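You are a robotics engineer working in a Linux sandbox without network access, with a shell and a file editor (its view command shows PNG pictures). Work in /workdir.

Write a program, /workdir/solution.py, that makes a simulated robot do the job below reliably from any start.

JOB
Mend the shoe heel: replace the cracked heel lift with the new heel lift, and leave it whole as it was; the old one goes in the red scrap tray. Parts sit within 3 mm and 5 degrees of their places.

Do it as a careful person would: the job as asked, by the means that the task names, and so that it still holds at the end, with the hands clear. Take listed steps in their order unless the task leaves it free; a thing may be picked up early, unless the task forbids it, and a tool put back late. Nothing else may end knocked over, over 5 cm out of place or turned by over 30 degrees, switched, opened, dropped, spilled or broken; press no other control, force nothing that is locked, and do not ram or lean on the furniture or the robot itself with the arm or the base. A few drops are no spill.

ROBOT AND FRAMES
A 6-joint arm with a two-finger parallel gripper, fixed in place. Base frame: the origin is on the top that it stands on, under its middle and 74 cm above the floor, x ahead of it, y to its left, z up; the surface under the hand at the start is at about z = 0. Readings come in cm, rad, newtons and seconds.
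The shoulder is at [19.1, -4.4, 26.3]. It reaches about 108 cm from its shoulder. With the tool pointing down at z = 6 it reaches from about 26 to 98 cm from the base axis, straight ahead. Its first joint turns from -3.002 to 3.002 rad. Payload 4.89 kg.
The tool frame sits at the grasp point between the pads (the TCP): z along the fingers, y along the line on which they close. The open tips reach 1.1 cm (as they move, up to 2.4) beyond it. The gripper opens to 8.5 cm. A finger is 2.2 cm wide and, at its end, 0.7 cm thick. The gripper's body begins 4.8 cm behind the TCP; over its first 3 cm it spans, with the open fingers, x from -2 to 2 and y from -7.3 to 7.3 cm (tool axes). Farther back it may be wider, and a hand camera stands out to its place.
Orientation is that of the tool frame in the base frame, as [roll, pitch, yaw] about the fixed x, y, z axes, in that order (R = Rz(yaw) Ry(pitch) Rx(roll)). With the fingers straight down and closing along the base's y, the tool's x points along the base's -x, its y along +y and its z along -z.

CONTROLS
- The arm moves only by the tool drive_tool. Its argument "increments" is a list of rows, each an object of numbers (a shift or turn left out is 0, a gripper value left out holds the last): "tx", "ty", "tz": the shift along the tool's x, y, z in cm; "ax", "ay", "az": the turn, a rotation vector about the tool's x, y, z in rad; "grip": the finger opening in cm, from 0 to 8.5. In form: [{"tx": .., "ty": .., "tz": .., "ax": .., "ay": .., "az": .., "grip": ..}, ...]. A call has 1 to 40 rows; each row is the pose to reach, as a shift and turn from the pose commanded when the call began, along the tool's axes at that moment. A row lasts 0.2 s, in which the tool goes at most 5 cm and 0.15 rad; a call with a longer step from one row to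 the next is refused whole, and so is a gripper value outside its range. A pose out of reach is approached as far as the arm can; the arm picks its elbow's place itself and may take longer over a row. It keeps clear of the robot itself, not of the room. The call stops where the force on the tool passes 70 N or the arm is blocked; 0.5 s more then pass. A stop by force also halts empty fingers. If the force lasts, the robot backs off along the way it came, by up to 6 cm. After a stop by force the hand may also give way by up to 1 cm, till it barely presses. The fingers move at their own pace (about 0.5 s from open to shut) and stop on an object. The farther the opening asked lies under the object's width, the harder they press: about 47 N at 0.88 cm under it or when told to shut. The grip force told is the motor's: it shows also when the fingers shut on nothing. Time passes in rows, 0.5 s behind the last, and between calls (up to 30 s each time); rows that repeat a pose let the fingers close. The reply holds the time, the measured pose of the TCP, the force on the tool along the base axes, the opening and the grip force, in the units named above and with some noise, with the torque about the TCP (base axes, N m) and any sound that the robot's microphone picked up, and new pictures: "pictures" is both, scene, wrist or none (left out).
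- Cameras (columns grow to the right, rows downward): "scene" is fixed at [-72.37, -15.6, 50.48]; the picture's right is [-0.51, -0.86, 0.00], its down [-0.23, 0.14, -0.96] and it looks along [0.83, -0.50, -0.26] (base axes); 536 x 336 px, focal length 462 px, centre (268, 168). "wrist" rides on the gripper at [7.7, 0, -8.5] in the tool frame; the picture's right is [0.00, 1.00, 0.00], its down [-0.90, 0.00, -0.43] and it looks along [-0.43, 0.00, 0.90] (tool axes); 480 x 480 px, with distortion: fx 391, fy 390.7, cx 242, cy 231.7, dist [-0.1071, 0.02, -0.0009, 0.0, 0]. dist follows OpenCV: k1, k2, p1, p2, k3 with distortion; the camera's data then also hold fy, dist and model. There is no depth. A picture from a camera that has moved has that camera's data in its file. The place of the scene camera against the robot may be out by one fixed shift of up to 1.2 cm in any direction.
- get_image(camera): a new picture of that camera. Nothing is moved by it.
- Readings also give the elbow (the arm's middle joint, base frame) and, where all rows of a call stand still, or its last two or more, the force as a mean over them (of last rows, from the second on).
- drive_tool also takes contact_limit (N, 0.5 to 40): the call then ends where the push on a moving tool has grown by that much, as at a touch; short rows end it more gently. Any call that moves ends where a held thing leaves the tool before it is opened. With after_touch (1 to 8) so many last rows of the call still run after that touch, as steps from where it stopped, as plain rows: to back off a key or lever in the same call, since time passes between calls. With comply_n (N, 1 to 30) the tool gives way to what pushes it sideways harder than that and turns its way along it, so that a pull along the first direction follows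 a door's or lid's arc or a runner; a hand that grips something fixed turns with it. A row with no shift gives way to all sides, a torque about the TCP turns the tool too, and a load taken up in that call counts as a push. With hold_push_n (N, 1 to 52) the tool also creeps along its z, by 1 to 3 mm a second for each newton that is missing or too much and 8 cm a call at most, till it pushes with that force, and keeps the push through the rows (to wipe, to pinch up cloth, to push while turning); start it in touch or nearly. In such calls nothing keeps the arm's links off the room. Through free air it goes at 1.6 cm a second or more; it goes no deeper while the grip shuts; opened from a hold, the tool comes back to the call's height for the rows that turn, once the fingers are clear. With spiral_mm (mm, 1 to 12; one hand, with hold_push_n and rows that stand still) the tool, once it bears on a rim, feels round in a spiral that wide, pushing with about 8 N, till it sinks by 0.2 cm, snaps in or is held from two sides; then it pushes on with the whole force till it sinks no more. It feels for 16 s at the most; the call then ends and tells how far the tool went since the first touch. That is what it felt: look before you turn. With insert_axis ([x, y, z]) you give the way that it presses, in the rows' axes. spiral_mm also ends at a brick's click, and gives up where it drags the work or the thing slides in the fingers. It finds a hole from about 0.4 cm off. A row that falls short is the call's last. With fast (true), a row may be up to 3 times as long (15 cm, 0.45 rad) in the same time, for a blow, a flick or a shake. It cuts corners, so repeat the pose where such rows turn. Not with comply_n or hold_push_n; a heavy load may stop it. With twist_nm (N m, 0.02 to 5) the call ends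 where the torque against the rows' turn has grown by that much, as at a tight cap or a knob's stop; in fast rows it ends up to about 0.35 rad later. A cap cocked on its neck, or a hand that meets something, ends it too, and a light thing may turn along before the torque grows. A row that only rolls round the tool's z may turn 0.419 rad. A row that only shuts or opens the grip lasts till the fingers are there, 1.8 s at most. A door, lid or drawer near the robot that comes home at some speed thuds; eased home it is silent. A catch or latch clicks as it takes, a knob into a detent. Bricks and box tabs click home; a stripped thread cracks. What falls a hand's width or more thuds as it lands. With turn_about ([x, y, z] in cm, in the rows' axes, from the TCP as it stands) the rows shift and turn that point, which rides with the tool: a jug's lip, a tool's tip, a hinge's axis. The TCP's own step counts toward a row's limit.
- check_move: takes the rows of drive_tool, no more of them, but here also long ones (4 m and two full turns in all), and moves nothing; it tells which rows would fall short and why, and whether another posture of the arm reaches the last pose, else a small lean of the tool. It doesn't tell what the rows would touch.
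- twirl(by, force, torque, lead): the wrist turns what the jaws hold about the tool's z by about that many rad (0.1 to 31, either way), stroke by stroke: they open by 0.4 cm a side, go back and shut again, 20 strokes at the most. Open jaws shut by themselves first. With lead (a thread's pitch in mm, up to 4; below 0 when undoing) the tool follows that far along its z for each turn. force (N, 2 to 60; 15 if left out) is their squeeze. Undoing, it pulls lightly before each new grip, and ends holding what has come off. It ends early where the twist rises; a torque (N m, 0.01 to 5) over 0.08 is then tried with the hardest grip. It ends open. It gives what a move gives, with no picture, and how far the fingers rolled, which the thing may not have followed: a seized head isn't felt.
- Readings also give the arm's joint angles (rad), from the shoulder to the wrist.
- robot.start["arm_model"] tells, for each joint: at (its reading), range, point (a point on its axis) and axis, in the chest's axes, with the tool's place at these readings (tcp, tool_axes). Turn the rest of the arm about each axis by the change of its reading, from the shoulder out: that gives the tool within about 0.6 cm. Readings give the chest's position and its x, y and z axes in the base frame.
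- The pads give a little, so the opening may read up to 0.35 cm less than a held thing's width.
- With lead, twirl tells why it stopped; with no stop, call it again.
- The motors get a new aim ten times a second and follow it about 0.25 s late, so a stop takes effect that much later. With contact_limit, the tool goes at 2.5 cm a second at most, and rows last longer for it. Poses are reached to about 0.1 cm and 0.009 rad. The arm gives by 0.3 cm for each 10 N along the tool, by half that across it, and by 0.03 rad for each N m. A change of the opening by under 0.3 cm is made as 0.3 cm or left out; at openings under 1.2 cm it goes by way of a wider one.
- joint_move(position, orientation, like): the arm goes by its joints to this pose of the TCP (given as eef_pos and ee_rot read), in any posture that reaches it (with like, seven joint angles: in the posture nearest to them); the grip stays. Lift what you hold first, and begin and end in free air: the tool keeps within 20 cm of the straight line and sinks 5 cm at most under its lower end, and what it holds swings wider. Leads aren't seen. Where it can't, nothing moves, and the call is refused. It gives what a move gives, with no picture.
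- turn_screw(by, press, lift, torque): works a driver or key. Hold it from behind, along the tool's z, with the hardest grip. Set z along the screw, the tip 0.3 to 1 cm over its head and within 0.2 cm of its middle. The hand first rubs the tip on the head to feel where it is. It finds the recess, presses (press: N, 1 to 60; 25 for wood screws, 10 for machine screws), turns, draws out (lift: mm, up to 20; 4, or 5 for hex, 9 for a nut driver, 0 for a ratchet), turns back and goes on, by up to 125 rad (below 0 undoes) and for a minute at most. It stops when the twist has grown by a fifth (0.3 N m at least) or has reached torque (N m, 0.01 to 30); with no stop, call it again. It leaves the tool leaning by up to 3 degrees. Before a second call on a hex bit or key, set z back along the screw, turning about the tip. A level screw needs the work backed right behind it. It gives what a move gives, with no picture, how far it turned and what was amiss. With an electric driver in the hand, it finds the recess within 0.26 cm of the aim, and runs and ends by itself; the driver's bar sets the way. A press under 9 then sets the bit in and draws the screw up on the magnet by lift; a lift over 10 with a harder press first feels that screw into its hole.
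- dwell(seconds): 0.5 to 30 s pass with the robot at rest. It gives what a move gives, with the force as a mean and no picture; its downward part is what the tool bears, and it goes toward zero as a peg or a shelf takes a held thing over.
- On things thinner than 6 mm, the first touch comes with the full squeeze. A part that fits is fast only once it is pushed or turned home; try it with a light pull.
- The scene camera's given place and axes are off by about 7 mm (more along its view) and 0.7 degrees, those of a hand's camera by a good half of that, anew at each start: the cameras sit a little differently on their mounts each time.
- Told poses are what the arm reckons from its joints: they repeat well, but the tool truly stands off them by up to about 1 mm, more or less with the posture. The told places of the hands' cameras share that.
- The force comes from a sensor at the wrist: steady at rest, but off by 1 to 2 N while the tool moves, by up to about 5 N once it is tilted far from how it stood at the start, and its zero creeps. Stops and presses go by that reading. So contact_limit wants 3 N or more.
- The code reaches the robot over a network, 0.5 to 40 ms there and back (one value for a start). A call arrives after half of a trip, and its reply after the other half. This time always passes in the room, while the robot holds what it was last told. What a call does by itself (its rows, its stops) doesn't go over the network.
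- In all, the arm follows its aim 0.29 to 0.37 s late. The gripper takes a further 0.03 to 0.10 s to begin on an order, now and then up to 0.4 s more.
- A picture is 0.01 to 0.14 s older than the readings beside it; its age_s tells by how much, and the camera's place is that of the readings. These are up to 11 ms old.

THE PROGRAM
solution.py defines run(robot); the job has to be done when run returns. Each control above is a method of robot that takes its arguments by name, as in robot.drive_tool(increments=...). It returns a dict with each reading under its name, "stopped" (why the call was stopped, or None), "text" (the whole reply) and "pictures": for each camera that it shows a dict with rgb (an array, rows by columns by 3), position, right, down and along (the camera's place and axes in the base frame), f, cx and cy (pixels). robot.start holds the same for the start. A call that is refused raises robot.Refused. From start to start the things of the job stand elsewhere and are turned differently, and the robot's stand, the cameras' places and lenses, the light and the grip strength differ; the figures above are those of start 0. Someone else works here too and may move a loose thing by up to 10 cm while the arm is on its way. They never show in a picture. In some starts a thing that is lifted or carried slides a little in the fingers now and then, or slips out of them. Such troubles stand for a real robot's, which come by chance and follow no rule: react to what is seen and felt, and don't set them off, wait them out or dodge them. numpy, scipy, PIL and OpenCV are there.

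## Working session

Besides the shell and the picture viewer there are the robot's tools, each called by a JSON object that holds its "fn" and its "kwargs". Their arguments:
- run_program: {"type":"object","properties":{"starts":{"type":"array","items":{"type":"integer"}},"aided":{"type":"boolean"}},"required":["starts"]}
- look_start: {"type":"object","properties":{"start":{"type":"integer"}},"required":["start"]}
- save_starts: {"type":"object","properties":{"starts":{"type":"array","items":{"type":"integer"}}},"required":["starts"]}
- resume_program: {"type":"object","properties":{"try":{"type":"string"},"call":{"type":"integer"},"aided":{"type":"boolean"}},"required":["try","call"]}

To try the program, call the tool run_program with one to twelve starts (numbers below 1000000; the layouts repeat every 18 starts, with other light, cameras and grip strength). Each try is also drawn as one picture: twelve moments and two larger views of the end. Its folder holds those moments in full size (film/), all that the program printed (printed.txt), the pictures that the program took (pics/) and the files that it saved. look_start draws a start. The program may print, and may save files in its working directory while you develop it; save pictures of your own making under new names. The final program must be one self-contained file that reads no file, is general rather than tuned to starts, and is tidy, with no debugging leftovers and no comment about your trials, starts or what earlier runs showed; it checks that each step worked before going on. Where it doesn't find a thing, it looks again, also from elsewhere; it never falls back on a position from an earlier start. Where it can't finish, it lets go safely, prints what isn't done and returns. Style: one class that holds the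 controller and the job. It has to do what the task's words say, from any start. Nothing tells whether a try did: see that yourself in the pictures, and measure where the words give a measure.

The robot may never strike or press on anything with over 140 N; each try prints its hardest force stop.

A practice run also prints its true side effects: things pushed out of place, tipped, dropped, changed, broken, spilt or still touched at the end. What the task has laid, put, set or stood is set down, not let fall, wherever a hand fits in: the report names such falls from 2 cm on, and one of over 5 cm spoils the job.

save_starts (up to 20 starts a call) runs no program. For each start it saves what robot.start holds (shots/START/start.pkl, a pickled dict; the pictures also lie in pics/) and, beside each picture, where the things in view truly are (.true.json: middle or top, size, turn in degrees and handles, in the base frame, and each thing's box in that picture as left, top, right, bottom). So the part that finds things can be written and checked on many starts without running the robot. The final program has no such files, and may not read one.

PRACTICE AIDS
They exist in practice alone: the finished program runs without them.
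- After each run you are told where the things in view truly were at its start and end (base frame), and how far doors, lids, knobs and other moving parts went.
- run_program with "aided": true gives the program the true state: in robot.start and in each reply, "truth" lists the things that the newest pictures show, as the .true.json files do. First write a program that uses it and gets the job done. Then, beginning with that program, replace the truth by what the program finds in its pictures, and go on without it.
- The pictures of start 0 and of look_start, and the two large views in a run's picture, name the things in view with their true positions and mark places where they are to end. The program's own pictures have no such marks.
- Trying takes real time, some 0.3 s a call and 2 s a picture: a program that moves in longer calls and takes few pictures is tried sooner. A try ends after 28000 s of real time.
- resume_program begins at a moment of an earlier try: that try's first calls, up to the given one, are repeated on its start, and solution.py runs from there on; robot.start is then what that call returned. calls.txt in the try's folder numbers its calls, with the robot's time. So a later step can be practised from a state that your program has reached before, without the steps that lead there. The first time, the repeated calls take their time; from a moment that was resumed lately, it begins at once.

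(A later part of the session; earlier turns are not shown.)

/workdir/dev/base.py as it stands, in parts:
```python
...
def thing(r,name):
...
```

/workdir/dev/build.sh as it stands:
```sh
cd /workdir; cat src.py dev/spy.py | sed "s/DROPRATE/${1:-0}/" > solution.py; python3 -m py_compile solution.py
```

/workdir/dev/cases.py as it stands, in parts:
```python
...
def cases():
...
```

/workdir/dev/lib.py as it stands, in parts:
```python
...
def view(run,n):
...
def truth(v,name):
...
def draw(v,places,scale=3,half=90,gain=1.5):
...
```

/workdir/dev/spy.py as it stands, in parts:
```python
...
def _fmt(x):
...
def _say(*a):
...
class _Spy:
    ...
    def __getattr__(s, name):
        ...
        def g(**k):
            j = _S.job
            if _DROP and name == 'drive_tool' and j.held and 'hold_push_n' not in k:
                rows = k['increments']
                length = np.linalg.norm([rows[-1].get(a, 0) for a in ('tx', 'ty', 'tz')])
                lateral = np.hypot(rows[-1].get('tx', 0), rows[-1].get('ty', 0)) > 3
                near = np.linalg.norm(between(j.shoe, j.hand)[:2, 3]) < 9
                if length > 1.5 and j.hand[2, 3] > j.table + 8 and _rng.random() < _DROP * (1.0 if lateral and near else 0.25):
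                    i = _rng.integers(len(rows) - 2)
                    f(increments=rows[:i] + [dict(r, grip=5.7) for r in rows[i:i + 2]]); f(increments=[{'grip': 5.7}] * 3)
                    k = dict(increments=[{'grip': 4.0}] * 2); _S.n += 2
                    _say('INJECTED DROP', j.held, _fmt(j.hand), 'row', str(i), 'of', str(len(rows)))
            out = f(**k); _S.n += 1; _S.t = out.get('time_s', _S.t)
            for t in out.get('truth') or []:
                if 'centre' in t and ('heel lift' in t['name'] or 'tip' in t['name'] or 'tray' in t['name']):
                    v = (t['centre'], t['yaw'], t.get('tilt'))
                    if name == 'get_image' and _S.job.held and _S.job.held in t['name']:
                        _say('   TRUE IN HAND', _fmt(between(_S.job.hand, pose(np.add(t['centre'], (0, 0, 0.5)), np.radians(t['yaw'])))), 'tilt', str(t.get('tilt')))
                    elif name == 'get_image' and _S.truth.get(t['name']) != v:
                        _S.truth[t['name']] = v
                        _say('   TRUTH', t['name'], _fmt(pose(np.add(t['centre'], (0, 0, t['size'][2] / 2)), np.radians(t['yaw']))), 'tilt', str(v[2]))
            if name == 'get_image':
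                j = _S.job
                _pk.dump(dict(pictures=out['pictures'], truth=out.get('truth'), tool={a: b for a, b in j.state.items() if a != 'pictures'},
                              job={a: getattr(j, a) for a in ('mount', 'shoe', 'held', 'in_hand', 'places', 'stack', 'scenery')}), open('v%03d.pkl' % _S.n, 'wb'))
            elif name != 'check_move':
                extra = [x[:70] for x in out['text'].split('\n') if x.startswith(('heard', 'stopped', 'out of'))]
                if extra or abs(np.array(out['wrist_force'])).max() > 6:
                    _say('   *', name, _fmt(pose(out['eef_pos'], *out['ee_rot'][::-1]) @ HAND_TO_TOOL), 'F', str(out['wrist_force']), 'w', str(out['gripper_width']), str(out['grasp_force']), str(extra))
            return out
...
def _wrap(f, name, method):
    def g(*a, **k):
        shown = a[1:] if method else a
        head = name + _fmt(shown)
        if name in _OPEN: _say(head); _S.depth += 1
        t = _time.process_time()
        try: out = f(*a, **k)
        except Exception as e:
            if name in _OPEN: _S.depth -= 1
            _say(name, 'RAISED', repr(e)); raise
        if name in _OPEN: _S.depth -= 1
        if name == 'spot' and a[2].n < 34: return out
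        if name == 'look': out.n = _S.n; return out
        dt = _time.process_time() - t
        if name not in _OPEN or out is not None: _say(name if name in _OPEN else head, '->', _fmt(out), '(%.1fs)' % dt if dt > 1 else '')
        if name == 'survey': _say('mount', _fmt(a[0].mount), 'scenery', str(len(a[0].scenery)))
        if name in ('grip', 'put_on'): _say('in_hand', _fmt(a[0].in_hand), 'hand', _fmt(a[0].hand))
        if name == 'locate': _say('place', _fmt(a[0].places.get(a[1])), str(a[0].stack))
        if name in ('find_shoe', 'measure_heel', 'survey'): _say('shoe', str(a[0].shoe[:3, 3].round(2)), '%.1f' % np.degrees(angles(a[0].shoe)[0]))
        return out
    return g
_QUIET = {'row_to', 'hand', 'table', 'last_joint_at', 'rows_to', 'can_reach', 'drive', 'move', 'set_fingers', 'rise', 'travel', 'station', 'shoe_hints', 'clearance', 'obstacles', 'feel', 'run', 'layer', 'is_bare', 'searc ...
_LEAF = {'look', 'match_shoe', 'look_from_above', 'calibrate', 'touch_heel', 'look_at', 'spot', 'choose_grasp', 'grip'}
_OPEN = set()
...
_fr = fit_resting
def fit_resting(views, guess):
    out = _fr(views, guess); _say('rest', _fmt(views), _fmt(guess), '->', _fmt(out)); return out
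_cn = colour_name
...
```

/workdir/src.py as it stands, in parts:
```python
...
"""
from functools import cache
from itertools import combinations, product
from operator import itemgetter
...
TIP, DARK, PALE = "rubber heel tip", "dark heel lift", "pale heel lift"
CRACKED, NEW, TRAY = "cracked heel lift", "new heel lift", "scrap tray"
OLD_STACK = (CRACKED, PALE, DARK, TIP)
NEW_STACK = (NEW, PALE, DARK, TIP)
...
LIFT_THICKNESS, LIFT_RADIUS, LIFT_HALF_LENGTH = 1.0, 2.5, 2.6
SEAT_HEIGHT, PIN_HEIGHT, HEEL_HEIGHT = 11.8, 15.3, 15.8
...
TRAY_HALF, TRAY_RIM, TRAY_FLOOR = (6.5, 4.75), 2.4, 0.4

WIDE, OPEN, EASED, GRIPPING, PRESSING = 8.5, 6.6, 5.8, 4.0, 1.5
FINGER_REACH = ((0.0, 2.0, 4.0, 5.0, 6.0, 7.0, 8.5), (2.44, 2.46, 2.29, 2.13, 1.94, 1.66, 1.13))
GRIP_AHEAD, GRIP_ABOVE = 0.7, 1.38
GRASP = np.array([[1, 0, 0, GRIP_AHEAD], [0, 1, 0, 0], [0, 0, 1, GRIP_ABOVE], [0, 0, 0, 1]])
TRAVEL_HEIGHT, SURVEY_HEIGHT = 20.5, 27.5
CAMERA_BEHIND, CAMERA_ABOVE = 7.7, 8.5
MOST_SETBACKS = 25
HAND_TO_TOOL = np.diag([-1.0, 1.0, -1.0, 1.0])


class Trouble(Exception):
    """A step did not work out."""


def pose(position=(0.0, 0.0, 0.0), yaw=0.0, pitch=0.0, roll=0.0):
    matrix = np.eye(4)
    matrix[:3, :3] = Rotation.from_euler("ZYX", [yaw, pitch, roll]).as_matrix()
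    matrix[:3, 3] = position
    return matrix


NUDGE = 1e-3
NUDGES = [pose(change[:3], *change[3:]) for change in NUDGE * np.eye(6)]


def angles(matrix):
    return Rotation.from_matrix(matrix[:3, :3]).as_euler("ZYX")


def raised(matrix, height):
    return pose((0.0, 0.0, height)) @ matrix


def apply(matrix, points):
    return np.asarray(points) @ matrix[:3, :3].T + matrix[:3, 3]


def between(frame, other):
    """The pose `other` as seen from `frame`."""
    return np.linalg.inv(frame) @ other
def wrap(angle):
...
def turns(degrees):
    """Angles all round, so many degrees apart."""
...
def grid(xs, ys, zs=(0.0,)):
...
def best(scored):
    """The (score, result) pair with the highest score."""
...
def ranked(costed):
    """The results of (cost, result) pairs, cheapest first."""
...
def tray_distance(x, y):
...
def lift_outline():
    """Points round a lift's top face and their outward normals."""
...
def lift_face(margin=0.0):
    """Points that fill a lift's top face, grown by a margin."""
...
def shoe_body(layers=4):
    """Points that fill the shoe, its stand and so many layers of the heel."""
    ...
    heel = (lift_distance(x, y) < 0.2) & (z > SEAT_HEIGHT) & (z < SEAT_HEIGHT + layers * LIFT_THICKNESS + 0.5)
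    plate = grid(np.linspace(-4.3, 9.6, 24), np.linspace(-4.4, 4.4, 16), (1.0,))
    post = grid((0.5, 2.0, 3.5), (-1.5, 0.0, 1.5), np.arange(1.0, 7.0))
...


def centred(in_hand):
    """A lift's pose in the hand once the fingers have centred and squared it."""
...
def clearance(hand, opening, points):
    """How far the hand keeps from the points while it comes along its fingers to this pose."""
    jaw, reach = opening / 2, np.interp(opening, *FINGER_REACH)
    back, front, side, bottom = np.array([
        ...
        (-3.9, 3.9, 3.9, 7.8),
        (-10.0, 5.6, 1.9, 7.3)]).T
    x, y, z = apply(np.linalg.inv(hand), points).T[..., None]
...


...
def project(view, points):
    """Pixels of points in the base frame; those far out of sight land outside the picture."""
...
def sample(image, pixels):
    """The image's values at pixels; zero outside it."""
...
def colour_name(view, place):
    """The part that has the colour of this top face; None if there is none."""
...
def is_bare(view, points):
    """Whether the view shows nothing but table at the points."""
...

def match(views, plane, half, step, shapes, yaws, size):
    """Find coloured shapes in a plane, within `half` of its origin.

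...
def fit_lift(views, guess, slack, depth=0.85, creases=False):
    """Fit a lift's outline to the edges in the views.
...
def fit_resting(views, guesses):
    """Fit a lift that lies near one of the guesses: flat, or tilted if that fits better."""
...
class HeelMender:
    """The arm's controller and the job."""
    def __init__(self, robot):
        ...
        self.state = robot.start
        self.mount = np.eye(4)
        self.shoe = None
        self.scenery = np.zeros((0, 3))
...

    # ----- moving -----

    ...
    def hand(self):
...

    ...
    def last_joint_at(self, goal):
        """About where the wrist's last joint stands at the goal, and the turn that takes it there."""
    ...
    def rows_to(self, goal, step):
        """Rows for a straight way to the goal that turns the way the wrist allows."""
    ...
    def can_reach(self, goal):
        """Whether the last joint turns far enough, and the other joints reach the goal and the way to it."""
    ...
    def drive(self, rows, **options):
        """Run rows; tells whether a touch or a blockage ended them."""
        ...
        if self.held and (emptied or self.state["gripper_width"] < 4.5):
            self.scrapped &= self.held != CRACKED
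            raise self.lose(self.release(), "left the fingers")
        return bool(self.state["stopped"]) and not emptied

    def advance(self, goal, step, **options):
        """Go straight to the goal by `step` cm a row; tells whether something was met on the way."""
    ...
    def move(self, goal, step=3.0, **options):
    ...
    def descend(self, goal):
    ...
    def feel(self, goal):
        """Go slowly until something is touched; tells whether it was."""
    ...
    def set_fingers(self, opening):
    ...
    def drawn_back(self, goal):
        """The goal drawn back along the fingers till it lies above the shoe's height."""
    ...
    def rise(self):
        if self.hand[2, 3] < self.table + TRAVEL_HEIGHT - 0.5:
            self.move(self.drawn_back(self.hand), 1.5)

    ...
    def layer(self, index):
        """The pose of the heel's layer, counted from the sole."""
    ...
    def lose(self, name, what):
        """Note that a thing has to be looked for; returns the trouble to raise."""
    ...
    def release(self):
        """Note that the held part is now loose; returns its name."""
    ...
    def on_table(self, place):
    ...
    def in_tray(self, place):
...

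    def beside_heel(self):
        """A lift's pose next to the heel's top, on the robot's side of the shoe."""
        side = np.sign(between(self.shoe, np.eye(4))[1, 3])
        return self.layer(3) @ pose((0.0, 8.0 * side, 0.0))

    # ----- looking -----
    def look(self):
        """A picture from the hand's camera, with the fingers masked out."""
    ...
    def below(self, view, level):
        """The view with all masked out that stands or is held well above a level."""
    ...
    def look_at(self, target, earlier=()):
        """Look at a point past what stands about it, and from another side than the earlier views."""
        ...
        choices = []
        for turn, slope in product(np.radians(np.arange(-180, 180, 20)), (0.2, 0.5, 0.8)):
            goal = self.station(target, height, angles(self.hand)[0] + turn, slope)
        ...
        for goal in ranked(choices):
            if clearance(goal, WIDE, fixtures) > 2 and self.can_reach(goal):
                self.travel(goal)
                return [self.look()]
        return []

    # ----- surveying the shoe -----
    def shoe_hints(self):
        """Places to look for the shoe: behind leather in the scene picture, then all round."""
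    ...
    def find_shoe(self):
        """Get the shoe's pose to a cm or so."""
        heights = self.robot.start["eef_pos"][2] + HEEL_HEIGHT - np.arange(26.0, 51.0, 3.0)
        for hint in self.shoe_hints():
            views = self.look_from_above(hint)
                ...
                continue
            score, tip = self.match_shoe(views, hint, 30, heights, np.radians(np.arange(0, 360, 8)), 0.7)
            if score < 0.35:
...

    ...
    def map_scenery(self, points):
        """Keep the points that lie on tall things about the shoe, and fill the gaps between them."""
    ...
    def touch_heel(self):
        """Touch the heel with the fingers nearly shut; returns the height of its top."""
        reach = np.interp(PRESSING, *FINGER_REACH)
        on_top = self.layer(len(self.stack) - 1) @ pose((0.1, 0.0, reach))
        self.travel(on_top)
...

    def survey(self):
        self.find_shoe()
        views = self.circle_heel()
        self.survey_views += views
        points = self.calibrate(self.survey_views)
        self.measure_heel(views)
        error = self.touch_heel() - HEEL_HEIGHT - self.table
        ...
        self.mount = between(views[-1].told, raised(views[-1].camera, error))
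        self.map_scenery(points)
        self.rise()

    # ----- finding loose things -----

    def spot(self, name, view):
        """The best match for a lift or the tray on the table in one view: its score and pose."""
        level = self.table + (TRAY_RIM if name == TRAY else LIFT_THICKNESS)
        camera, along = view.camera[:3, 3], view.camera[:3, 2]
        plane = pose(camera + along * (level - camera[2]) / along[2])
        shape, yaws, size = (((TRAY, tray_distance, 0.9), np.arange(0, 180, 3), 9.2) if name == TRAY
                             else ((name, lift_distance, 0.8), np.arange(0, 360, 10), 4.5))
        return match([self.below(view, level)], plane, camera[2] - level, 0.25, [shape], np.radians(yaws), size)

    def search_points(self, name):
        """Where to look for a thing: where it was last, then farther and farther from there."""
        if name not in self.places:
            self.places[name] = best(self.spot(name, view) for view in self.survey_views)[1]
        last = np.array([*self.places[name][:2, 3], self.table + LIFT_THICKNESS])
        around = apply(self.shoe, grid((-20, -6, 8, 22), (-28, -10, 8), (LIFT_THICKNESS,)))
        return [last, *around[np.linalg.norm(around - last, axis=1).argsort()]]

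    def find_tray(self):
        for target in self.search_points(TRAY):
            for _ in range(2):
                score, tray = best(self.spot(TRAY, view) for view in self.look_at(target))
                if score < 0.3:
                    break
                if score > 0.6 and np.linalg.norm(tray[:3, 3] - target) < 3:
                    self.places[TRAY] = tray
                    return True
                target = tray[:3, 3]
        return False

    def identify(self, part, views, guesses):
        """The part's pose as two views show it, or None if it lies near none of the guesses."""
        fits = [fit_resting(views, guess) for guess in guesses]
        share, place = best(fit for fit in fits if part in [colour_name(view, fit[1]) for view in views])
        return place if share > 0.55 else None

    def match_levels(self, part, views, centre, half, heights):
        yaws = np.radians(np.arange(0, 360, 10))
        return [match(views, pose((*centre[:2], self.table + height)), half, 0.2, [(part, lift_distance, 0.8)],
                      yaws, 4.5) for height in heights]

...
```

```bash
cd /workdir/dev && cat > exp5.py <<'EOF'
from cases import *
import re
def measures(v,p):
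    pts=grid(np.arange(-1.6,2.0,0.05),(-1.2,-1.0,-0.8,-0.6,0.6,0.8,1.0,1.2))
    g=sample(v.rgb,project(v,apply(p,pts))).mean(axis=1).reshape(-1,8)
    prof=g.mean(axis=1); x=np.arange(len(prof))*0.05
    d=(prof-np.polyval(np.polyfit(x,prof,2),x))
    f=np.abs(np.fft.rfft(d*np.hanning(len(d)),256))/len(d)*4; fr=np.fft.rfftfreq(256,0.05)
    k=f[fr>1].argmax()+np.sum(fr<=1)
    cross=g.reshape(-1,8)
    holes=[sample(v.rgb,project(v,apply(p,grid((-0.1,0,0.1),(-0.1,0,0.1))+(hx,0,0)))).mean() for hx in (-1,1)]
    return prof.mean(), fr[k], f[k]/(prof.mean()+10), d.std()/(prof.mean()+10), np.mean(holes)/prof.mean()
A=[]; tiles=[]
for d in sorted(glob.glob('/workdir/runs/01[1234]_start*')):
    run=os.path.basename(d); L=open(d+'/log.txt').read()
    for n in re.findall(r'fit \(view(\d+)\)',L):
        try: v=view(run,int(n))
        except Exception: continue
        j=v.job
        if j.held==TIP:
            A.append(measures(v,j.hand@j.in_hand))
            if len(tiles)<3: tiles.append(draw(v,[j.hand@j.in_hand],1,150,2.5))
        elif not j.held and TIP in j.places and np.linalg.norm(j.places[TIP][:2,3]-j.hand[:2,3])<3:
            t=[t for t in v.truth if TIP in t['name']]
            if t and t[0]['tilt']>90: print('hover flipped',run,n,np.round(measures(v,j.places[TIP]),3)); tiles.append(draw(v,[j.places[TIP]],1,150,2.5))
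A=np.array(A); print('in hand',len(A),'\nmin',A.min(0).round(3),'\nmax',A.max(0).round(3))
for i,(run,part,ns,vs,t) in enumerate(cases()):
    if part==TIP and t['tilt'] in (0,180): print(i,t['tilt'],np.round(np.median([measures(v,truth(v,part)) for v in vs if truth(v,part) is not None],axis=0),3))
cv2.imwrite('/workdir/view/tread.png',np.hstack(tiles[:5]))
EOF
python3 exp5.py
```

```text
hover flipped 013_start9 67 [3.2042e+01 3.2810e+00 7.0000e-03 1.1000e-02 3.6200e-01]
in hand 29 
min [9.059 1.797 0.075 0.064 0.88 ] 
max [28.793  1.797  0.101  0.086  1.097]
0 0 [34.957  1.797  0.094  0.068  1.036]
4 0 [33.771  1.797  0.083  0.061  1.032]
9 0 [45.873  1.797  0.086  0.065  1.006]
13 0 [24.158  1.797  0.093  0.069  1.088]
18 180 [3.1585e+01 2.1480e+00 4.0000e-03 5.0000e-03 3.5100e-01]
23 180 [1.960e+01 1.953e+00 4.000e-03 5.000e-03 3.130e-01]
28 0 [44.448  1.797  0.086  0.063  1.03 ]
32 0 [28.229  1.836  0.093  0.071  1.031]
38 180 [2.8766e+01 1.4450e+00 1.3000e-02 1.3000e-02 2.9800e-01]
```

View /workdir/view/tread.png

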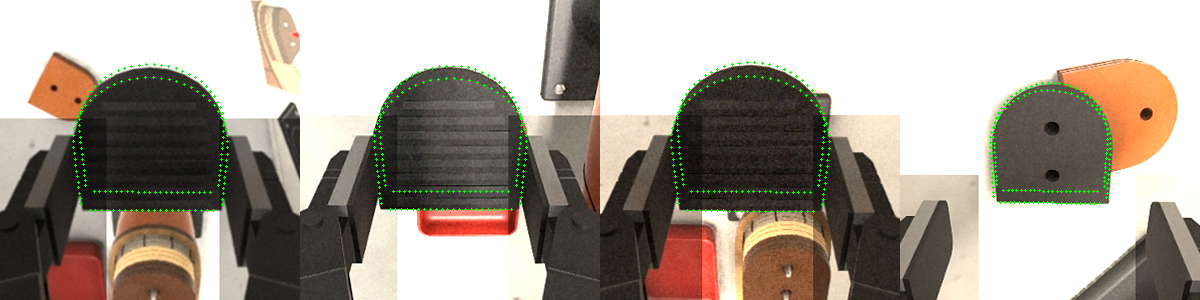

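```bash
cd /workdir && python3 - <<'EOF'
s=open('src.py').read()

# ---- constants
old=s[s.index('WIDE, OPEN, EASED'):s.index('def angles(matrix)')]
new='''WIDE, OPEN, EASED, GRIPPING, PRESSING = 8.5, 6.6, 5.8, 4.0, 1.5
FINGER_REACH = ((0.0, 2.0, 4.0, 5.0, 6.0, 7.0, 8.5), (2.44, 2.46, 2.29, 2.13, 1.94, 1.66, 1.13))
GRIP_AHEAD, GRIP_DEPTH = 0.7, 0.75
TRAVEL_HEIGHT, SURVEY_HEIGHT = 20.5, 27.5
CAMERA_BEHIND, CAMERA_ABOVE = 7.7, 8.5
MOST_STEPS, MOST_REPEATS = 150, 8


class Trouble(Exception):
    """A step did not work out."""


def pose(position=(0.0, 0.0, 0.0), yaw=0.0, pitch=0.0, roll=0.0):
    matrix = np.eye(4)
    matrix[:3, :3] = Rotation.from_euler("ZYX", [yaw, pitch, roll]).as_matrix()
    matrix[:3, 3] = position
    return matrix


def finger_reach(opening):
    """How far the fingertips stand beyond the TCP."""
    return np.interp(opening, *FINGER_REACH)


def grasp_pose(ahead, yaw=0.0, lean=0.0):
    """The hand's pose in a lift's frame, with the fingertips at its sides and just above its underside."""
    tips = pose((ahead, 0.0, 1.1 * abs(np.sin(lean)) - GRIP_DEPTH), yaw, lean)
    return tips @ pose((0.0, 0.0, finger_reach(2 * LIFT_RADIUS)))


HAND_TO_TOOL = pose(pitch=np.pi)
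GRASP, SLANTED_GRASP = grasp_pose(GRIP_AHEAD), grasp_pose(1.4, np.pi, np.pi / 4)
FLAT, ON_EDGE = pose((0.0, 0.0, LIFT_THICKNESS)), pose((0.0, 0.0, LIFT_HALF_LENGTH), pitch=np.pi / 2)
OTHER_FACE = pose((0.0, 0.0, -LIFT_THICKNESS), roll=np.pi)
NUDGE = 1e-3
NUDGES = [pose(change[:3], *change[3:]) for change in NUDGE * np.eye(6)]


'''
s=s.replace(old,new)
s=s.replace("from functools import cache\nfrom itertools import combinations, product","from collections import Counter\nfrom functools import cache\nfrom itertools import combinations, cycle, islice, product")
s=s.replace("np.linspace(-4.4, 4.4, 16), (1.0,))","np.linspace(-4.4, 4.4, 16), (1.2,))")
s=s.replace("jaw, reach = opening / 2, np.interp(opening, *FINGER_REACH)","jaw, reach = opening / 2, finger_reach(opening)")
s=s.replace("""        (-10.0, 5.6, 1.9, 7.3)]).T""","""        (-10.0, 5.6, 1.9, 7.3),
        (-6.0, 6.0, 6.0, 16.0)]).T""")
s=s.replace('''def match(views''','''def shows_tread(view, place):
    """Whether the tip's top face is its ribbed one."""
    along = np.arange(-1.6, 2.0, 0.05)
    points = grid(along, (-1.2, -0.9, -0.6, 0.6, 0.9, 1.2))
    profile = sample(view.rgb, project(view, apply(place, points))).reshape(len(along), -1).mean(axis=1)
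    ripple = profile - np.polyval(np.polyfit(along, profile, 2), along)
    return ripple.std() > 0.033 * (profile.mean() + 10)


def match(views''')

# ---- state
old=s[s.index('        self.mount = np.eye(4)\n        self.shoe = None'):s.index('    # ----- moving -----')]
new='''        self.chance = np.random.default_rng()
        self.hints = cycle(self.shoe_hints())
        self.mount = np.eye(4)
        self.shoe = None
        self.scenery = np.zeros((0, 3))
        self.survey_views = []
        self.stack = list(OLD_STACK)
        self.places = {}
        self.missing = [TRAY, NEW]
        self.failed_grasps = Counter()
        self.taken_spots = []
        self.held = None
        self.in_hand = np.eye(4)
        self.surveyed = self.scrapped = self.fastened = self.inspected = False

'''
s=s.replace(old,new)
s=s.replace("""            self.scrapped &= self.held != CRACKED
""","")
s=s.replace("""        if self.hand[2, 3] < self.table + TRAVEL_HEIGHT - 0.5:""","""        if self.shoe is not None and self.hand[2, 3] < self.table + TRAVEL_HEIGHT - 0.5:""")
s=s.replace("return self.layer(3) @ pose((0.0, 8.0 * side, 0.0))","return self.layer(3) @ pose((0.0, 9.0 * side, 0.0))")
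s=s.replace("""        for hint in self.shoe_hints():""","""        for hint in islice(self.hints, 20):""")
s=s.replace("np.radians(np.arange(0, 360, 8))","turns(8)")
s=s.replace("for turn, slope in product(np.radians(np.arange(-180, 180, 20)), (0.2, 0.5, 0.8)):","for turn, slope in product(turns(20), (0.2, 0.5, 0.8)):")
s=s.replace("""            if clearance(goal, WIDE, fixtures) > 2 and self.can_reach(goal):
                self.travel(goal)
                return [self.look()]
        return []
""","""            if clearance(goal, WIDE, fixtures) > 3 and self.can_reach(goal):
                self.travel(goal)
                return [self.look()]
        return []

    def look_round(self, target, earlier=()):
        \"\"\"Make up three views of a point from different sides.\"\"\"
        views = list(earlier)
        for _ in range(3 - len(views)):
            views += self.look_at(target, views)
        return views
""")
s=s.replace("reach = np.interp(PRESSING, *FINGER_REACH)\n        on_top","reach = finger_reach(PRESSING)\n        on_top")
s=s.replace("""    def survey(self):
        self.find_shoe()""","""    def survey(self):
        \"\"\"Find the shoe, calibrate the camera, and note what else stands tall.\"\"\"
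        self.rise()
        self.set_fingers(WIDE)
        self.shoe, self.mount = None, np.eye(4)
        self.find_shoe()""")
s=s.replace("""        self.map_scenery(points)
        self.rise()
""","""        self.map_scenery(points)
        self.surveyed = True
""")

s=s[:s.index('    # ----- finding loose things -----')]+'''    # ----- finding loose things -----

    def spot(self, name, view):
        """The best match for a lift or the tray on the table in one view: its score and pose."""
        level = self.table + (TRAY_RIM if name == TRAY else LIFT_THICKNESS)
        camera, along = view.camera[:3, 3], view.camera[:3, 2]
        plane = pose(camera + along * (level - camera[2]) / along[2])
        shape, yaws, size = (((TRAY, tray_distance, 0.9), turns(3)[:60], 9.2) if name == TRAY
                             else ((name, lift_distance, 0.8), turns(10), 4.5))
        return match([self.below(view, level)], plane, camera[2] - level, 0.25, [shape], yaws, size)

    def search_points(self, name):
        """Where to look for a thing: where it was last, then farther and farther from there."""
        if name not in self.places:
            self.places[name] = best(self.spot(name, view) for view in self.survey_views)[1]
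        last = np.array([*self.places[name][:2, 3], self.table + LIFT_THICKNESS])
        across = np.multiply((28, 10, -8), self.robot_side())
        around = apply(self.shoe, grid((-20, -6, 8, 22), across, (LIFT_THICKNESS,)))
        return [last, *around[np.linalg.norm(around - last, axis=1).argsort()]]

    def find_tray(self):
        for target in self.search_points(TRAY):
            for _ in range(2):
                score, tray = best(self.spot(TRAY, view) for view in self.look_at(target))
                if score < 0.3:
                    break
                if score > 0.6 and np.linalg.norm(tray[:3, 3] - target) < 3:
                    self.places[TRAY] = tray
                    return
                target = tray[:3, 3]
        raise Trouble(f"the {TRAY} was not found")

    def examine(self, part, views, centre, half, heights, guesses=()):
        """How well a part fits the views within `half` of a point and at about these heights, and its pose."""
        if len(views) > 1:
            matches = [match(views, pose((*centre[:2], self.table + height)), half, 0.2,
                             [(part, lift_distance, 0.8)], turns(10), 4.5) for height in heights]
            likely = ranked((-score, raised(guess, 0.4)) for score, guess in matches if score > 0.15)
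            if likely:
                share, place = fit_resting(views, [*guesses, *likely[:2]])
                if part in [colour_name(view, place) for view in views]:
                    return share, place
        return 0.0, None

    def seek_on_shoe(self, part):
        """The fits of a part on the heel and on the sole."""
        for ahead in (2.0, 13.0):
            middle = apply(self.layer(2), (ahead, 0.0, 0.0))
            seat = self.layer(len(self.stack))
            yield self.examine(part, self.look_round(middle), middle, 7.0, np.arange(12.0, 17.1), [seat])

    def seek_on_table(self, part):
        """The fits of a part wherever something of its colour lies on the table."""
        for target in self.search_points(part):
            views = self.look_at(target)
            score, guess = best(self.spot(part, view) for view in views)
            if score > 0.25:
                middle = guess[:3, 3]
                views = self.look_round(middle, views if np.linalg.norm(middle - target) < 4 else [])
                views = [self.below(view, middle[2] + 1.0) for view in views]
                yield self.examine(part, views, middle, 2.5, np.arange(0.5, 3.6, 0.5))

    def sight(self, part):
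        """Look for a part till it is seen clearly, first where it is likeliest; returns the best fit."""
        shoe, table = self.seek_on_shoe(part), self.seek_on_table(part)
        at_heel = part in self.places and np.linalg.norm(between(self.layer(3), self.places[part])[:3, 3]) < 8
        found = (0.0, None)
        for fits in (islice(shoe, at_heel), islice(table, 2), shoe, table):
            for fit in fits:
                found = best([found, fit])
                if found[0] > 0.55:
                    return found
        return found

    def find_part(self, part):
        share, place = self.sight(part)
        if share < 0.3:
            raise Trouble(f"the {part} was not found")
        if share <= 0.55:
            self.failed_grasps[part] = 2
        elif part in self.places and np.linalg.norm((place - self.places[part])[:3, 3]) > 1.5:
            self.failed_grasps[part] = 0
        if place[2, 3] < self.table + LIFT_THICKNESS + 0.22:
            place = pose((*place[:2, 3], self.table), angles(place)[0]) @ FLAT
        self.places[part] = place
        error = between(self.layer(len(self.stack)), place)
        if np.linalg.norm(error[:3, 3]) < 0.35 and abs(angles(error)).max() < 0.1:
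            self.stack.append(part)
            del self.places[part]

    def locate(self, name):
        """Look for a missing thing."""
        self.rise()
        if not self.held:
            self.set_fingers(WIDE)
        if name == TRAY:
            self.find_tray()
        else:
            self.find_part(name)
        self.missing.remove(name)

    # ----- handling lifts -----

    def choose_grasp(self, part):
        """The hand's pose for a loose part, upright and from the round end where there is room; or None.

        After one failure only the other two sides of the part are tried, and after two there is no grasp.
        """
        obstacles, choices = self.obstacles(without=part), []
        quarters = {0: (0, 1, 2, 3), 1: (1, 3)}.get(self.failed_grasps[part], ())
        for quarter, lean in product(quarters, (0.0, -0.25, 0.25, -0.5, 0.5)):
            grasp = self.places[part] @ grasp_pose(0.0 if quarter % 2 else GRIP_AHEAD, quarter * np.pi / 2, lean)
            room = clearance(grasp, OPEN, obstacles)
            if room > 0 and grasp[2, 2] > 0.8:
                choices.append(((0.0, 0.25, 0.2, 0.25)[quarter] + 0.5 * abs(lean) - min(room, 1.0), grasp))
        return next(filter(self.can_reach, ranked(choices)), None)

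    def drag(self, part):
        """Slide a part toward free room, with the fingers pressed on its top."""
        top, obstacles = self.places[part][:3, 3], self.obstacles(without=part)
        near = cKDTree(obstacles[:, :2])
        ways = 4.0 * np.column_stack([np.cos(turns(20)), np.sin(turns(20)), 0 * turns(20)])
        _, way = best((near.query(top[:2] + np.outer((0.4, 1.0), way[:2]))[0].sum() + self.chance.random(), way)
                      for way in ways)
        choices = []
        for heading, lean, offset in product(turns(30), (0.0, 0.3, 0.6), (0.0, 0.3)):
            tips = pose(top + offset * way + (0.0, 0.0, 1.1 * np.sin(lean)), heading, lean)
            touch = tips @ pose((0.0, 0.0, finger_reach(PRESSING)))
            room = min(clearance(goal, PRESSING, obstacles) for goal in (touch, pose(way) @ touch))
            if room > 0:
                choices.append((0.5 * lean + offset + 0.2 * self.chance.random() - min(room, 1.5), touch))
        touch = next(filter(self.can_reach, ranked(choices)), None)
        if touch is not None:
            self.travel(touch)
            self.set_fingers(PRESSING)
            if self.advance(touch @ pose((0.0, 0.0, 3.0)), 0.5, contact_limit=6.0) or self.feel(raised(touch, -1.0)):
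                self.drive([{}] * 3 + self.rows_to(pose(way) @ self.hand, 0.3), hold_push_n=6)

    def grip(self, part, place):
        self.set_fingers(GRIPPING)
        if not 4.6 < self.state["gripper_width"] < 5.5:
            self.set_fingers(OPEN)
            raise Trouble(f"the {part} was not gripped")
        self.held, self.in_hand = part, centred(between(self.hand, place))
        self.scrapped &= part != CRACKED

    def take(self, part, grasp):
        """Go to a loose part, make sure that it is still there, grip it and lift it."""
        self.missing.append(part)
        hold = between(self.places[part], grasp)
        self.travel(grasp)
        self.set_fingers(OPEN)
        self.descend(grasp @ pose((0.0, 0.0, 4.5)))
        view = self.below(self.look(), self.places[part][2, 3])
        share, place = fit_lift([view], self.places[part], (0.4, 0.4, 1e-3, 0.15, 1e-4, 1e-4))
        if share < 0.4 or colour_name(view, place) != part:
            raise Trouble(f"the {part} is not where it was")
        self.descend(place @ hold)
        self.grip(part, place)
        self.missing.remove(part)
        del self.places[part], self.failed_grasps[part]
        self.rise()

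    def pick_up(self, part):
        """Pick up a loose part; where that cannot be done, slide it elsewhere."""
        grasp = self.choose_grasp(part)
        if grasp is None:
            del self.failed_grasps[part]
            trouble = self.lose(part, "could not be gripped where it lay")
            self.drag(part)
            raise trouble
        self.failed_grasps[part] += 1
        self.take(part, grasp)

    def set_down(self, place, opening):
        """Lower the held part till it is borne, about at this place, and let go."""
        goal = place @ np.linalg.inv(self.in_hand)
        self.descend(raised(goal, 1.8))
        if not self.feel(raised(goal, -1.2)):
            raise Trouble(f"nothing bore the {self.held}")
        part = self.release()
        self.places[part] = place
        if self.hand[2, 3] > goal[2, 3] + 0.3:
            self.missing.append(part)
        self.set_fingers(opening)
        self.rise()

    def parking_spots(self, stance, next_grasp):
        """Poses for the held part on free table, those near the heel and the robot first."""
        obstacles = self.obstacles()
        near = cKDTree(np.vstack([obstacles, *self.taken_spots])[:, :2])
        views = [self.below(view, self.table) for view in self.survey_views]
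        spots = apply(self.shoe, grid(np.arange(-18.0, 24.1, 2.0), np.arange(-28.0, 28.1, 2.0)))
        for spot in ranked((np.linalg.norm(spot - self.shoe[:3, 3]) + 0.4 * np.linalg.norm(spot[:2]), spot)
                           for spot in spots[near.query(spots[:, :2])[0] > 7.5]):
            if any(is_bare(view, spot + lift_face(1.5)) for view in views):
                for yaw in sorted(wrap(turns(45)), key=abs):
                    place = pose(spot, angles(self.shoe)[0] + yaw) @ stance
                    hands = [place @ np.linalg.inv(self.in_hand), place @ next_grasp]
                    if all(clearance(hand, OPEN, obstacles) > 1.2 and self.can_reach(hand) for hand in hands):
                        yield place

    def park(self, stance=FLAT, next_grasp=GRASP):
        """Set the held part down on a bare spot of the table, with room for the next grasp."""
        place = next(self.parking_spots(stance, next_grasp), None)
        if place is None:
            self.taken_spots = []
            raise Trouble("no free spot was found on the table")
        spot = np.array([*place[:2, 3], self.table])
        self.taken_spots.append(spot)
        self.travel(place @ np.linalg.inv(self.in_hand))
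        if not is_bare(self.below(self.look(), self.table), spot + lift_face(1.0)):
            raise Trouble("a spot on the table was not free")
        self.set_down(place, OPEN)
        self.taken_spots.pop()

    def turn_over(self):
        """Turn the held part over in two quarter turns, by way of its straight edge."""
        part = self.held
        self.park(FLAT, SLANTED_GRASP)
        self.take(part, self.places[part] @ SLANTED_GRASP)
        self.park(ON_EDGE, OTHER_FACE @ SLANTED_GRASP)
        self.places[part] = self.places[part] @ OTHER_FACE
        self.take(part, self.places[part] @ SLANTED_GRASP)
        self.park()

    def scrap(self):
        """Set the cracked lift down in the tray."""
        self.find_tray()
        obstacles, choices = self.obstacles(), []
        for x, y, yaw in product((-2, -1, 0, 1, 2), (-0.8, 0, 0.8), turns(30)):
            place = pose((x, y, TRAY_FLOOR - TRAY_RIM), yaw) @ FLAT
            goal = self.places[TRAY] @ place @ np.linalg.inv(self.in_hand)
            inside = -tray_distance(*apply(place, lift_outline()[0]).T[:2]).max() - 0.5
            room = min(clearance(goal, EASED, obstacles), inside)
            if room > 0:
                choices.append((0.05 * abs(self.last_joint_at(goal)[1]) - min(room, 1.2), goal))
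        goal = next(filter(self.can_reach, ranked(choices)), None)
        if goal is None:
            raise Trouble("the hand has no room at the tray")
        self.travel(goal)
        self.set_down(goal @ self.in_hand, EASED)
        self.scrapped = True
        self.missing = [TRAY, CRACKED]

    # ----- working on the heel -----

    def check_top(self):
        """Make sure from above the heel that its top layer is the one it should be."""
        part, place = self.stack[-1], self.layer(len(self.stack) - 1)
        if colour_name(self.look(), place) != part:
            self.places[self.stack.pop()] = place
            raise self.lose(part, "is not on top of the heel")

    def grip_top(self):
        place = self.layer(len(self.stack) - 1)
        self.travel(place @ GRASP)
        self.set_fingers(OPEN)
        self.check_top()
        self.descend(place @ GRASP)
        self.grip(self.stack[-1], place)
        self.stack.pop()

    def leave_on_heel(self):
        self.stack.append(self.held)
        self.held = None
        self.set_fingers(OPEN)
        self.rise()
        self.check_top()

    def take_off(self):
        """Pull the top layer off the pins and set it aside."""
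        self.grip_top()
        self.fastened = False
        self.move(raised(self.hand, 2.0), 0.2 if self.held == TIP else 0.5)
        self.rise()
        if self.held == CRACKED:
            self.scrap()
        else:
            self.park()

    def holds_well(self):
        """Whether the held part lies in the fingers so that it can go on the pins."""
        error = GRASP @ self.in_hand
        return abs(error[0, 3]) < 0.8 and abs(error[2, 3]) < 0.3 and abs(angles(error)).max() < 0.1

    def measure_hold(self):
        """See how the held part lies in the fingers; returns the view."""
        view = self.look()
        share, seen = fit_lift([view], self.hand @ self.in_hand, (0.5, 0.2, 0.05, 1e-4, 0.1, 1e-4))
        if share > 0.4:
            self.in_hand = centred(between(self.hand, seen))
        if share <= 0.4 or not self.holds_well():
            raise Trouble(f"the {self.held} has shifted in the fingers")
        return view

    def thread(self):
        """Thread the held part on the pins."""
        goal = self.layer(len(self.stack)) @ np.linalg.inv(self.in_hand)
        self.travel(goal)
        self.descend(raised(goal, PIN_HEIGHT + 0.8 - SEAT_HEIGHT - len(self.stack) * LIFT_THICKNESS))
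        self.feel(raised(goal, -0.5))
        if self.hand[2, 3] - goal[2, 3] > 0.32:
            self.drive([{}] * 3, hold_push_n=8, spiral_mm=4)
        if self.hand[2, 3] - goal[2, 3] > 0.32:
            raise Trouble(f"the {self.held} did not go on the pins")
        self.leave_on_heel()

    def put_on(self, part):
        """Put a loose part on the heel; one that is held askew or upside down is first laid right."""
        self.pick_up(part)
        if not self.holds_well():
            self.park()
            return
        self.travel(self.beside_heel() @ GRASP)
        view = self.measure_hold()
        if part == TIP and not shows_tread(view, self.hand @ self.in_hand):
            self.turn_over()
        else:
            self.thread()

    def press_home(self):
        """Press the tip on till it snaps home; if no snap is heard, try it with a light pull."""
        if self.touch_heel() < self.table + HEEL_HEIGHT + 0.4:
            for _ in range(8):
                if self.fastened or self.state["wrist_force"][2] > 50:
                    break
                self.drive([{"tz": 0.1 * row} for row in range(1, 5)])
        self.rise()
        if not self.fastened:
            self.grip_top()
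            self.fastened = self.advance(raised(self.hand, 0.8), 0.05, contact_limit=4.0)
            if not self.fastened:
                raise Trouble(f"the {TIP} did not snap home")
            self.leave_on_heel()

    def inspect(self):
        """Make sure that the heel stands as high as it did, and have the tray looked at once more."""
        error = self.touch_heel() - self.table - HEEL_HEIGHT
        self.rise()
        self.set_fingers(WIDE)
        if abs(error) > 0.25:
            self.fastened = False
            raise Trouble("the heel is not as high as it was")
        self.check_top()
        self.inspected = True
        self.missing = [TRAY, CRACKED]

    # ----- the job -----

    def strays(self):
        """The loose parts that lie neither flat on the table nor rightly in the tray, the highest first."""
        return ranked((-place[2, 3], name) for name, place in self.places.items()
                      if not (name == TRAY or self.on_table(place) or name == CRACKED and self.in_tray(place)))

    def work(self):
        """Do the next thing that is to be done; tells whether there was one."""
        if not self.surveyed:
            self.survey()
        elif self.held:
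            self.park()
        elif self.missing:
            self.locate(self.missing[0])
        elif self.strays():
            self.pick_up(self.strays()[0])
        elif tuple(self.stack) != NEW_STACK[:len(self.stack)]:
            self.take_off()
        elif not (self.scrapped and self.in_tray(self.places[CRACKED])):
            self.pick_up(CRACKED)
            self.scrap()
        elif len(self.stack) < len(NEW_STACK):
            self.put_on(NEW_STACK[len(self.stack)])
        elif not self.fastened:
            self.press_home()
        elif not self.inspected:
            self.inspect()
        else:
            return False
        return True

    def give_up(self):
        """Lay down what is held, take the hand away and say what is left to do."""
        try:
            if self.held:
                self.travel(self.beside_heel() @ GRASP)
                self.advance(raised(self.hand, -TRAVEL_HEIGHT), 0.5, contact_limit=4.5)
                self.release()
                self.set_fingers(OPEN)
            self.rise()
        except Trouble as trouble:
            print(f"Setback: {trouble}.")
        for task, done in ((f"putting the {CRACKED} in the {TRAY}", self.scrapped and CRACKED not in self.missing),
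                           (f"building the heel on the {NEW}", tuple(self.stack) == NEW_STACK),
                           (f"pressing the {TIP} home and checking the heel", self.fastened and self.inspected)):
            if not done:
                print(f"Not done: {task}.")

    def run(self):
        setbacks = Counter()
        for _ in range(MOST_STEPS):
            try:
                if not self.work():
                    print("The heel is mended and the cracked lift lies in the scrap tray.")
                    return
            except Trouble as trouble:
                print(f"Setback: {trouble}.")
                setbacks[str(trouble)] += 1
                if setbacks[str(trouble)] == MOST_REPEATS:
                    break
        self.give_up()


def run(robot):
    HeelMender(robot).run()
'''
s=s.replace('''    def beside_heel(self):
        """A lift's pose next to the heel's top, on the robot's side of the shoe."""
        side = np.sign(between(self.shoe, np.eye(4))[1, 3])
        return self.layer(3) @ pose((0.0, 9.0 * side, 0.0))
''','''    def robot_side(self):
        """The sign of the shoe's y on the side where the robot stands."""
        return np.copysign(1.0, np.linalg.inv(self.shoe)[1, 3])

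    def beside_heel(self):
        """A lift's pose next to the heel's top."""
        return self.layer(3) @ pose((0.0, 9.0 * self.robot_side(), 0.0))
''')
open('src.py','w').write(s)

s=open('dev/spy.py').read()
s=s.replace("_QUIET = {","_QUIET = {'strays', 'robot_side', 'seek_on_shoe', 'seek_on_table', 'look_round', 'leave_on_heel', 'find_part', 'find_tray', ")
s=s.replace("def fit_resting(views, guess):\n    out = _fr(views, guess); _say('rest', _fmt(views), _fmt(guess), '->', _fmt(out)); return out","def fit_resting(views, guess):\n    out = _fr(views, guess); _say('rest', _fmt(views), '->', _fmt(out)); return out")
s=s.replace("if name in ('grip', 'put_on')","if name in ('grip', 'measure_hold')")
s=s.replace("'choose_grasp', 'grip'}","'choose_grasp', 'grip', 'measure_hold'}")
s=s.replace("        head = name + _fmt(shown)","        head = name + _fmt(shown if name != 'examine' else shown[:3])")
s+='''_travel = HeelMender.travel
def travel(self, goal):
    if len(self.scenery):
        a, b = self.drawn_back(self.hand), self.drawn_back(goal)
        turn = angles(b) - angles(a); turn[0] = self.last_joint_at(goal)[1]
        c = min(clearance(pose(a[:3, 3] + k * (b - a)[:3, 3], *(angles(a) + k * turn)), WIDE, self.scenery) for k in np.linspace(0, 1, 15))
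        if c < 4: _say('PATH CLEARANCE %.1f' % c, _fmt(a), _fmt(b))
    _travel(self, goal)
HeelMender.travel = travel
'''
open('dev/spy.py','w').write(s)
EOF
python3 -m pyflakes src.py 2>/dev/null; awk 'length>120{print FILENAME": "FNR": "length}' src.py; wc -l src.py; python3 -c "
from src import *
print(GRASP.round(2)); print(SLANTED_GRASP.round(2)); print((ON_EDGE@SLANTED_GRASP).round(2)); print((ON_EDGE@OTHER_FACE@SLANTED_GRASP).round(2)); print(HAND_TO_TOOL.round(3))"; sh dev/build.sh 0.3
```

```text
1184 src.py
[[1.   0.   0.   0.7 ]
 [0.   1.   0.   0.  ]
 [0.   0.   1.   1.38]
 [0.   0.   0.   1.  ]]
[[-0.71 -0.   -0.71 -0.11]
 [ 0.   -1.    0.    0.  ]
 [-0.71  0.    0.71  1.53]
 [ 0.    0.    0.    1.  ]]
[[-0.71 -0.    0.71  1.53]
 [ 0.   -1.    0.    0.  ]
 [ 0.71  0.    0.71  2.71]
 [ 0.    0.    0.    1.  ]]
[[ 0.71 -0.   -0.71 -2.53]
 [ 0.    1.   -0.   -0.  ]
 [ 0.71  0.    0.71  2.71]
 [ 0.    0.    0.    1.  ]]
[[-1.  0.  0.  0.]
 [ 0.  1.  0.  0.]
 [-0.  0. -1.  0.]
 [ 0.  0.  0.  1.]]
```

```bash
cd /workdir && sed -i 's|grasp_pose(1.4, np.pi, np.pi / 4)|grasp_pose(1.4, np.pi, np.radians(50))|' src.py && cat >> dev/spy.py <<'EOF'
_st = shows_tread
def shows_tread(view, place):
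    global _DROP
    out = _st(view, place); _say('tread', str(out))
    if _DROP < 0:
        _DROP = 0
        return False
    return out
EOF
sed -i 's/if _DROP and name/if _DROP > 0 and name/' dev/spy.py; sh dev/build.sh -1
cat > dev/end.py <<'EOF'
EOF
```

```text
(no output)
```

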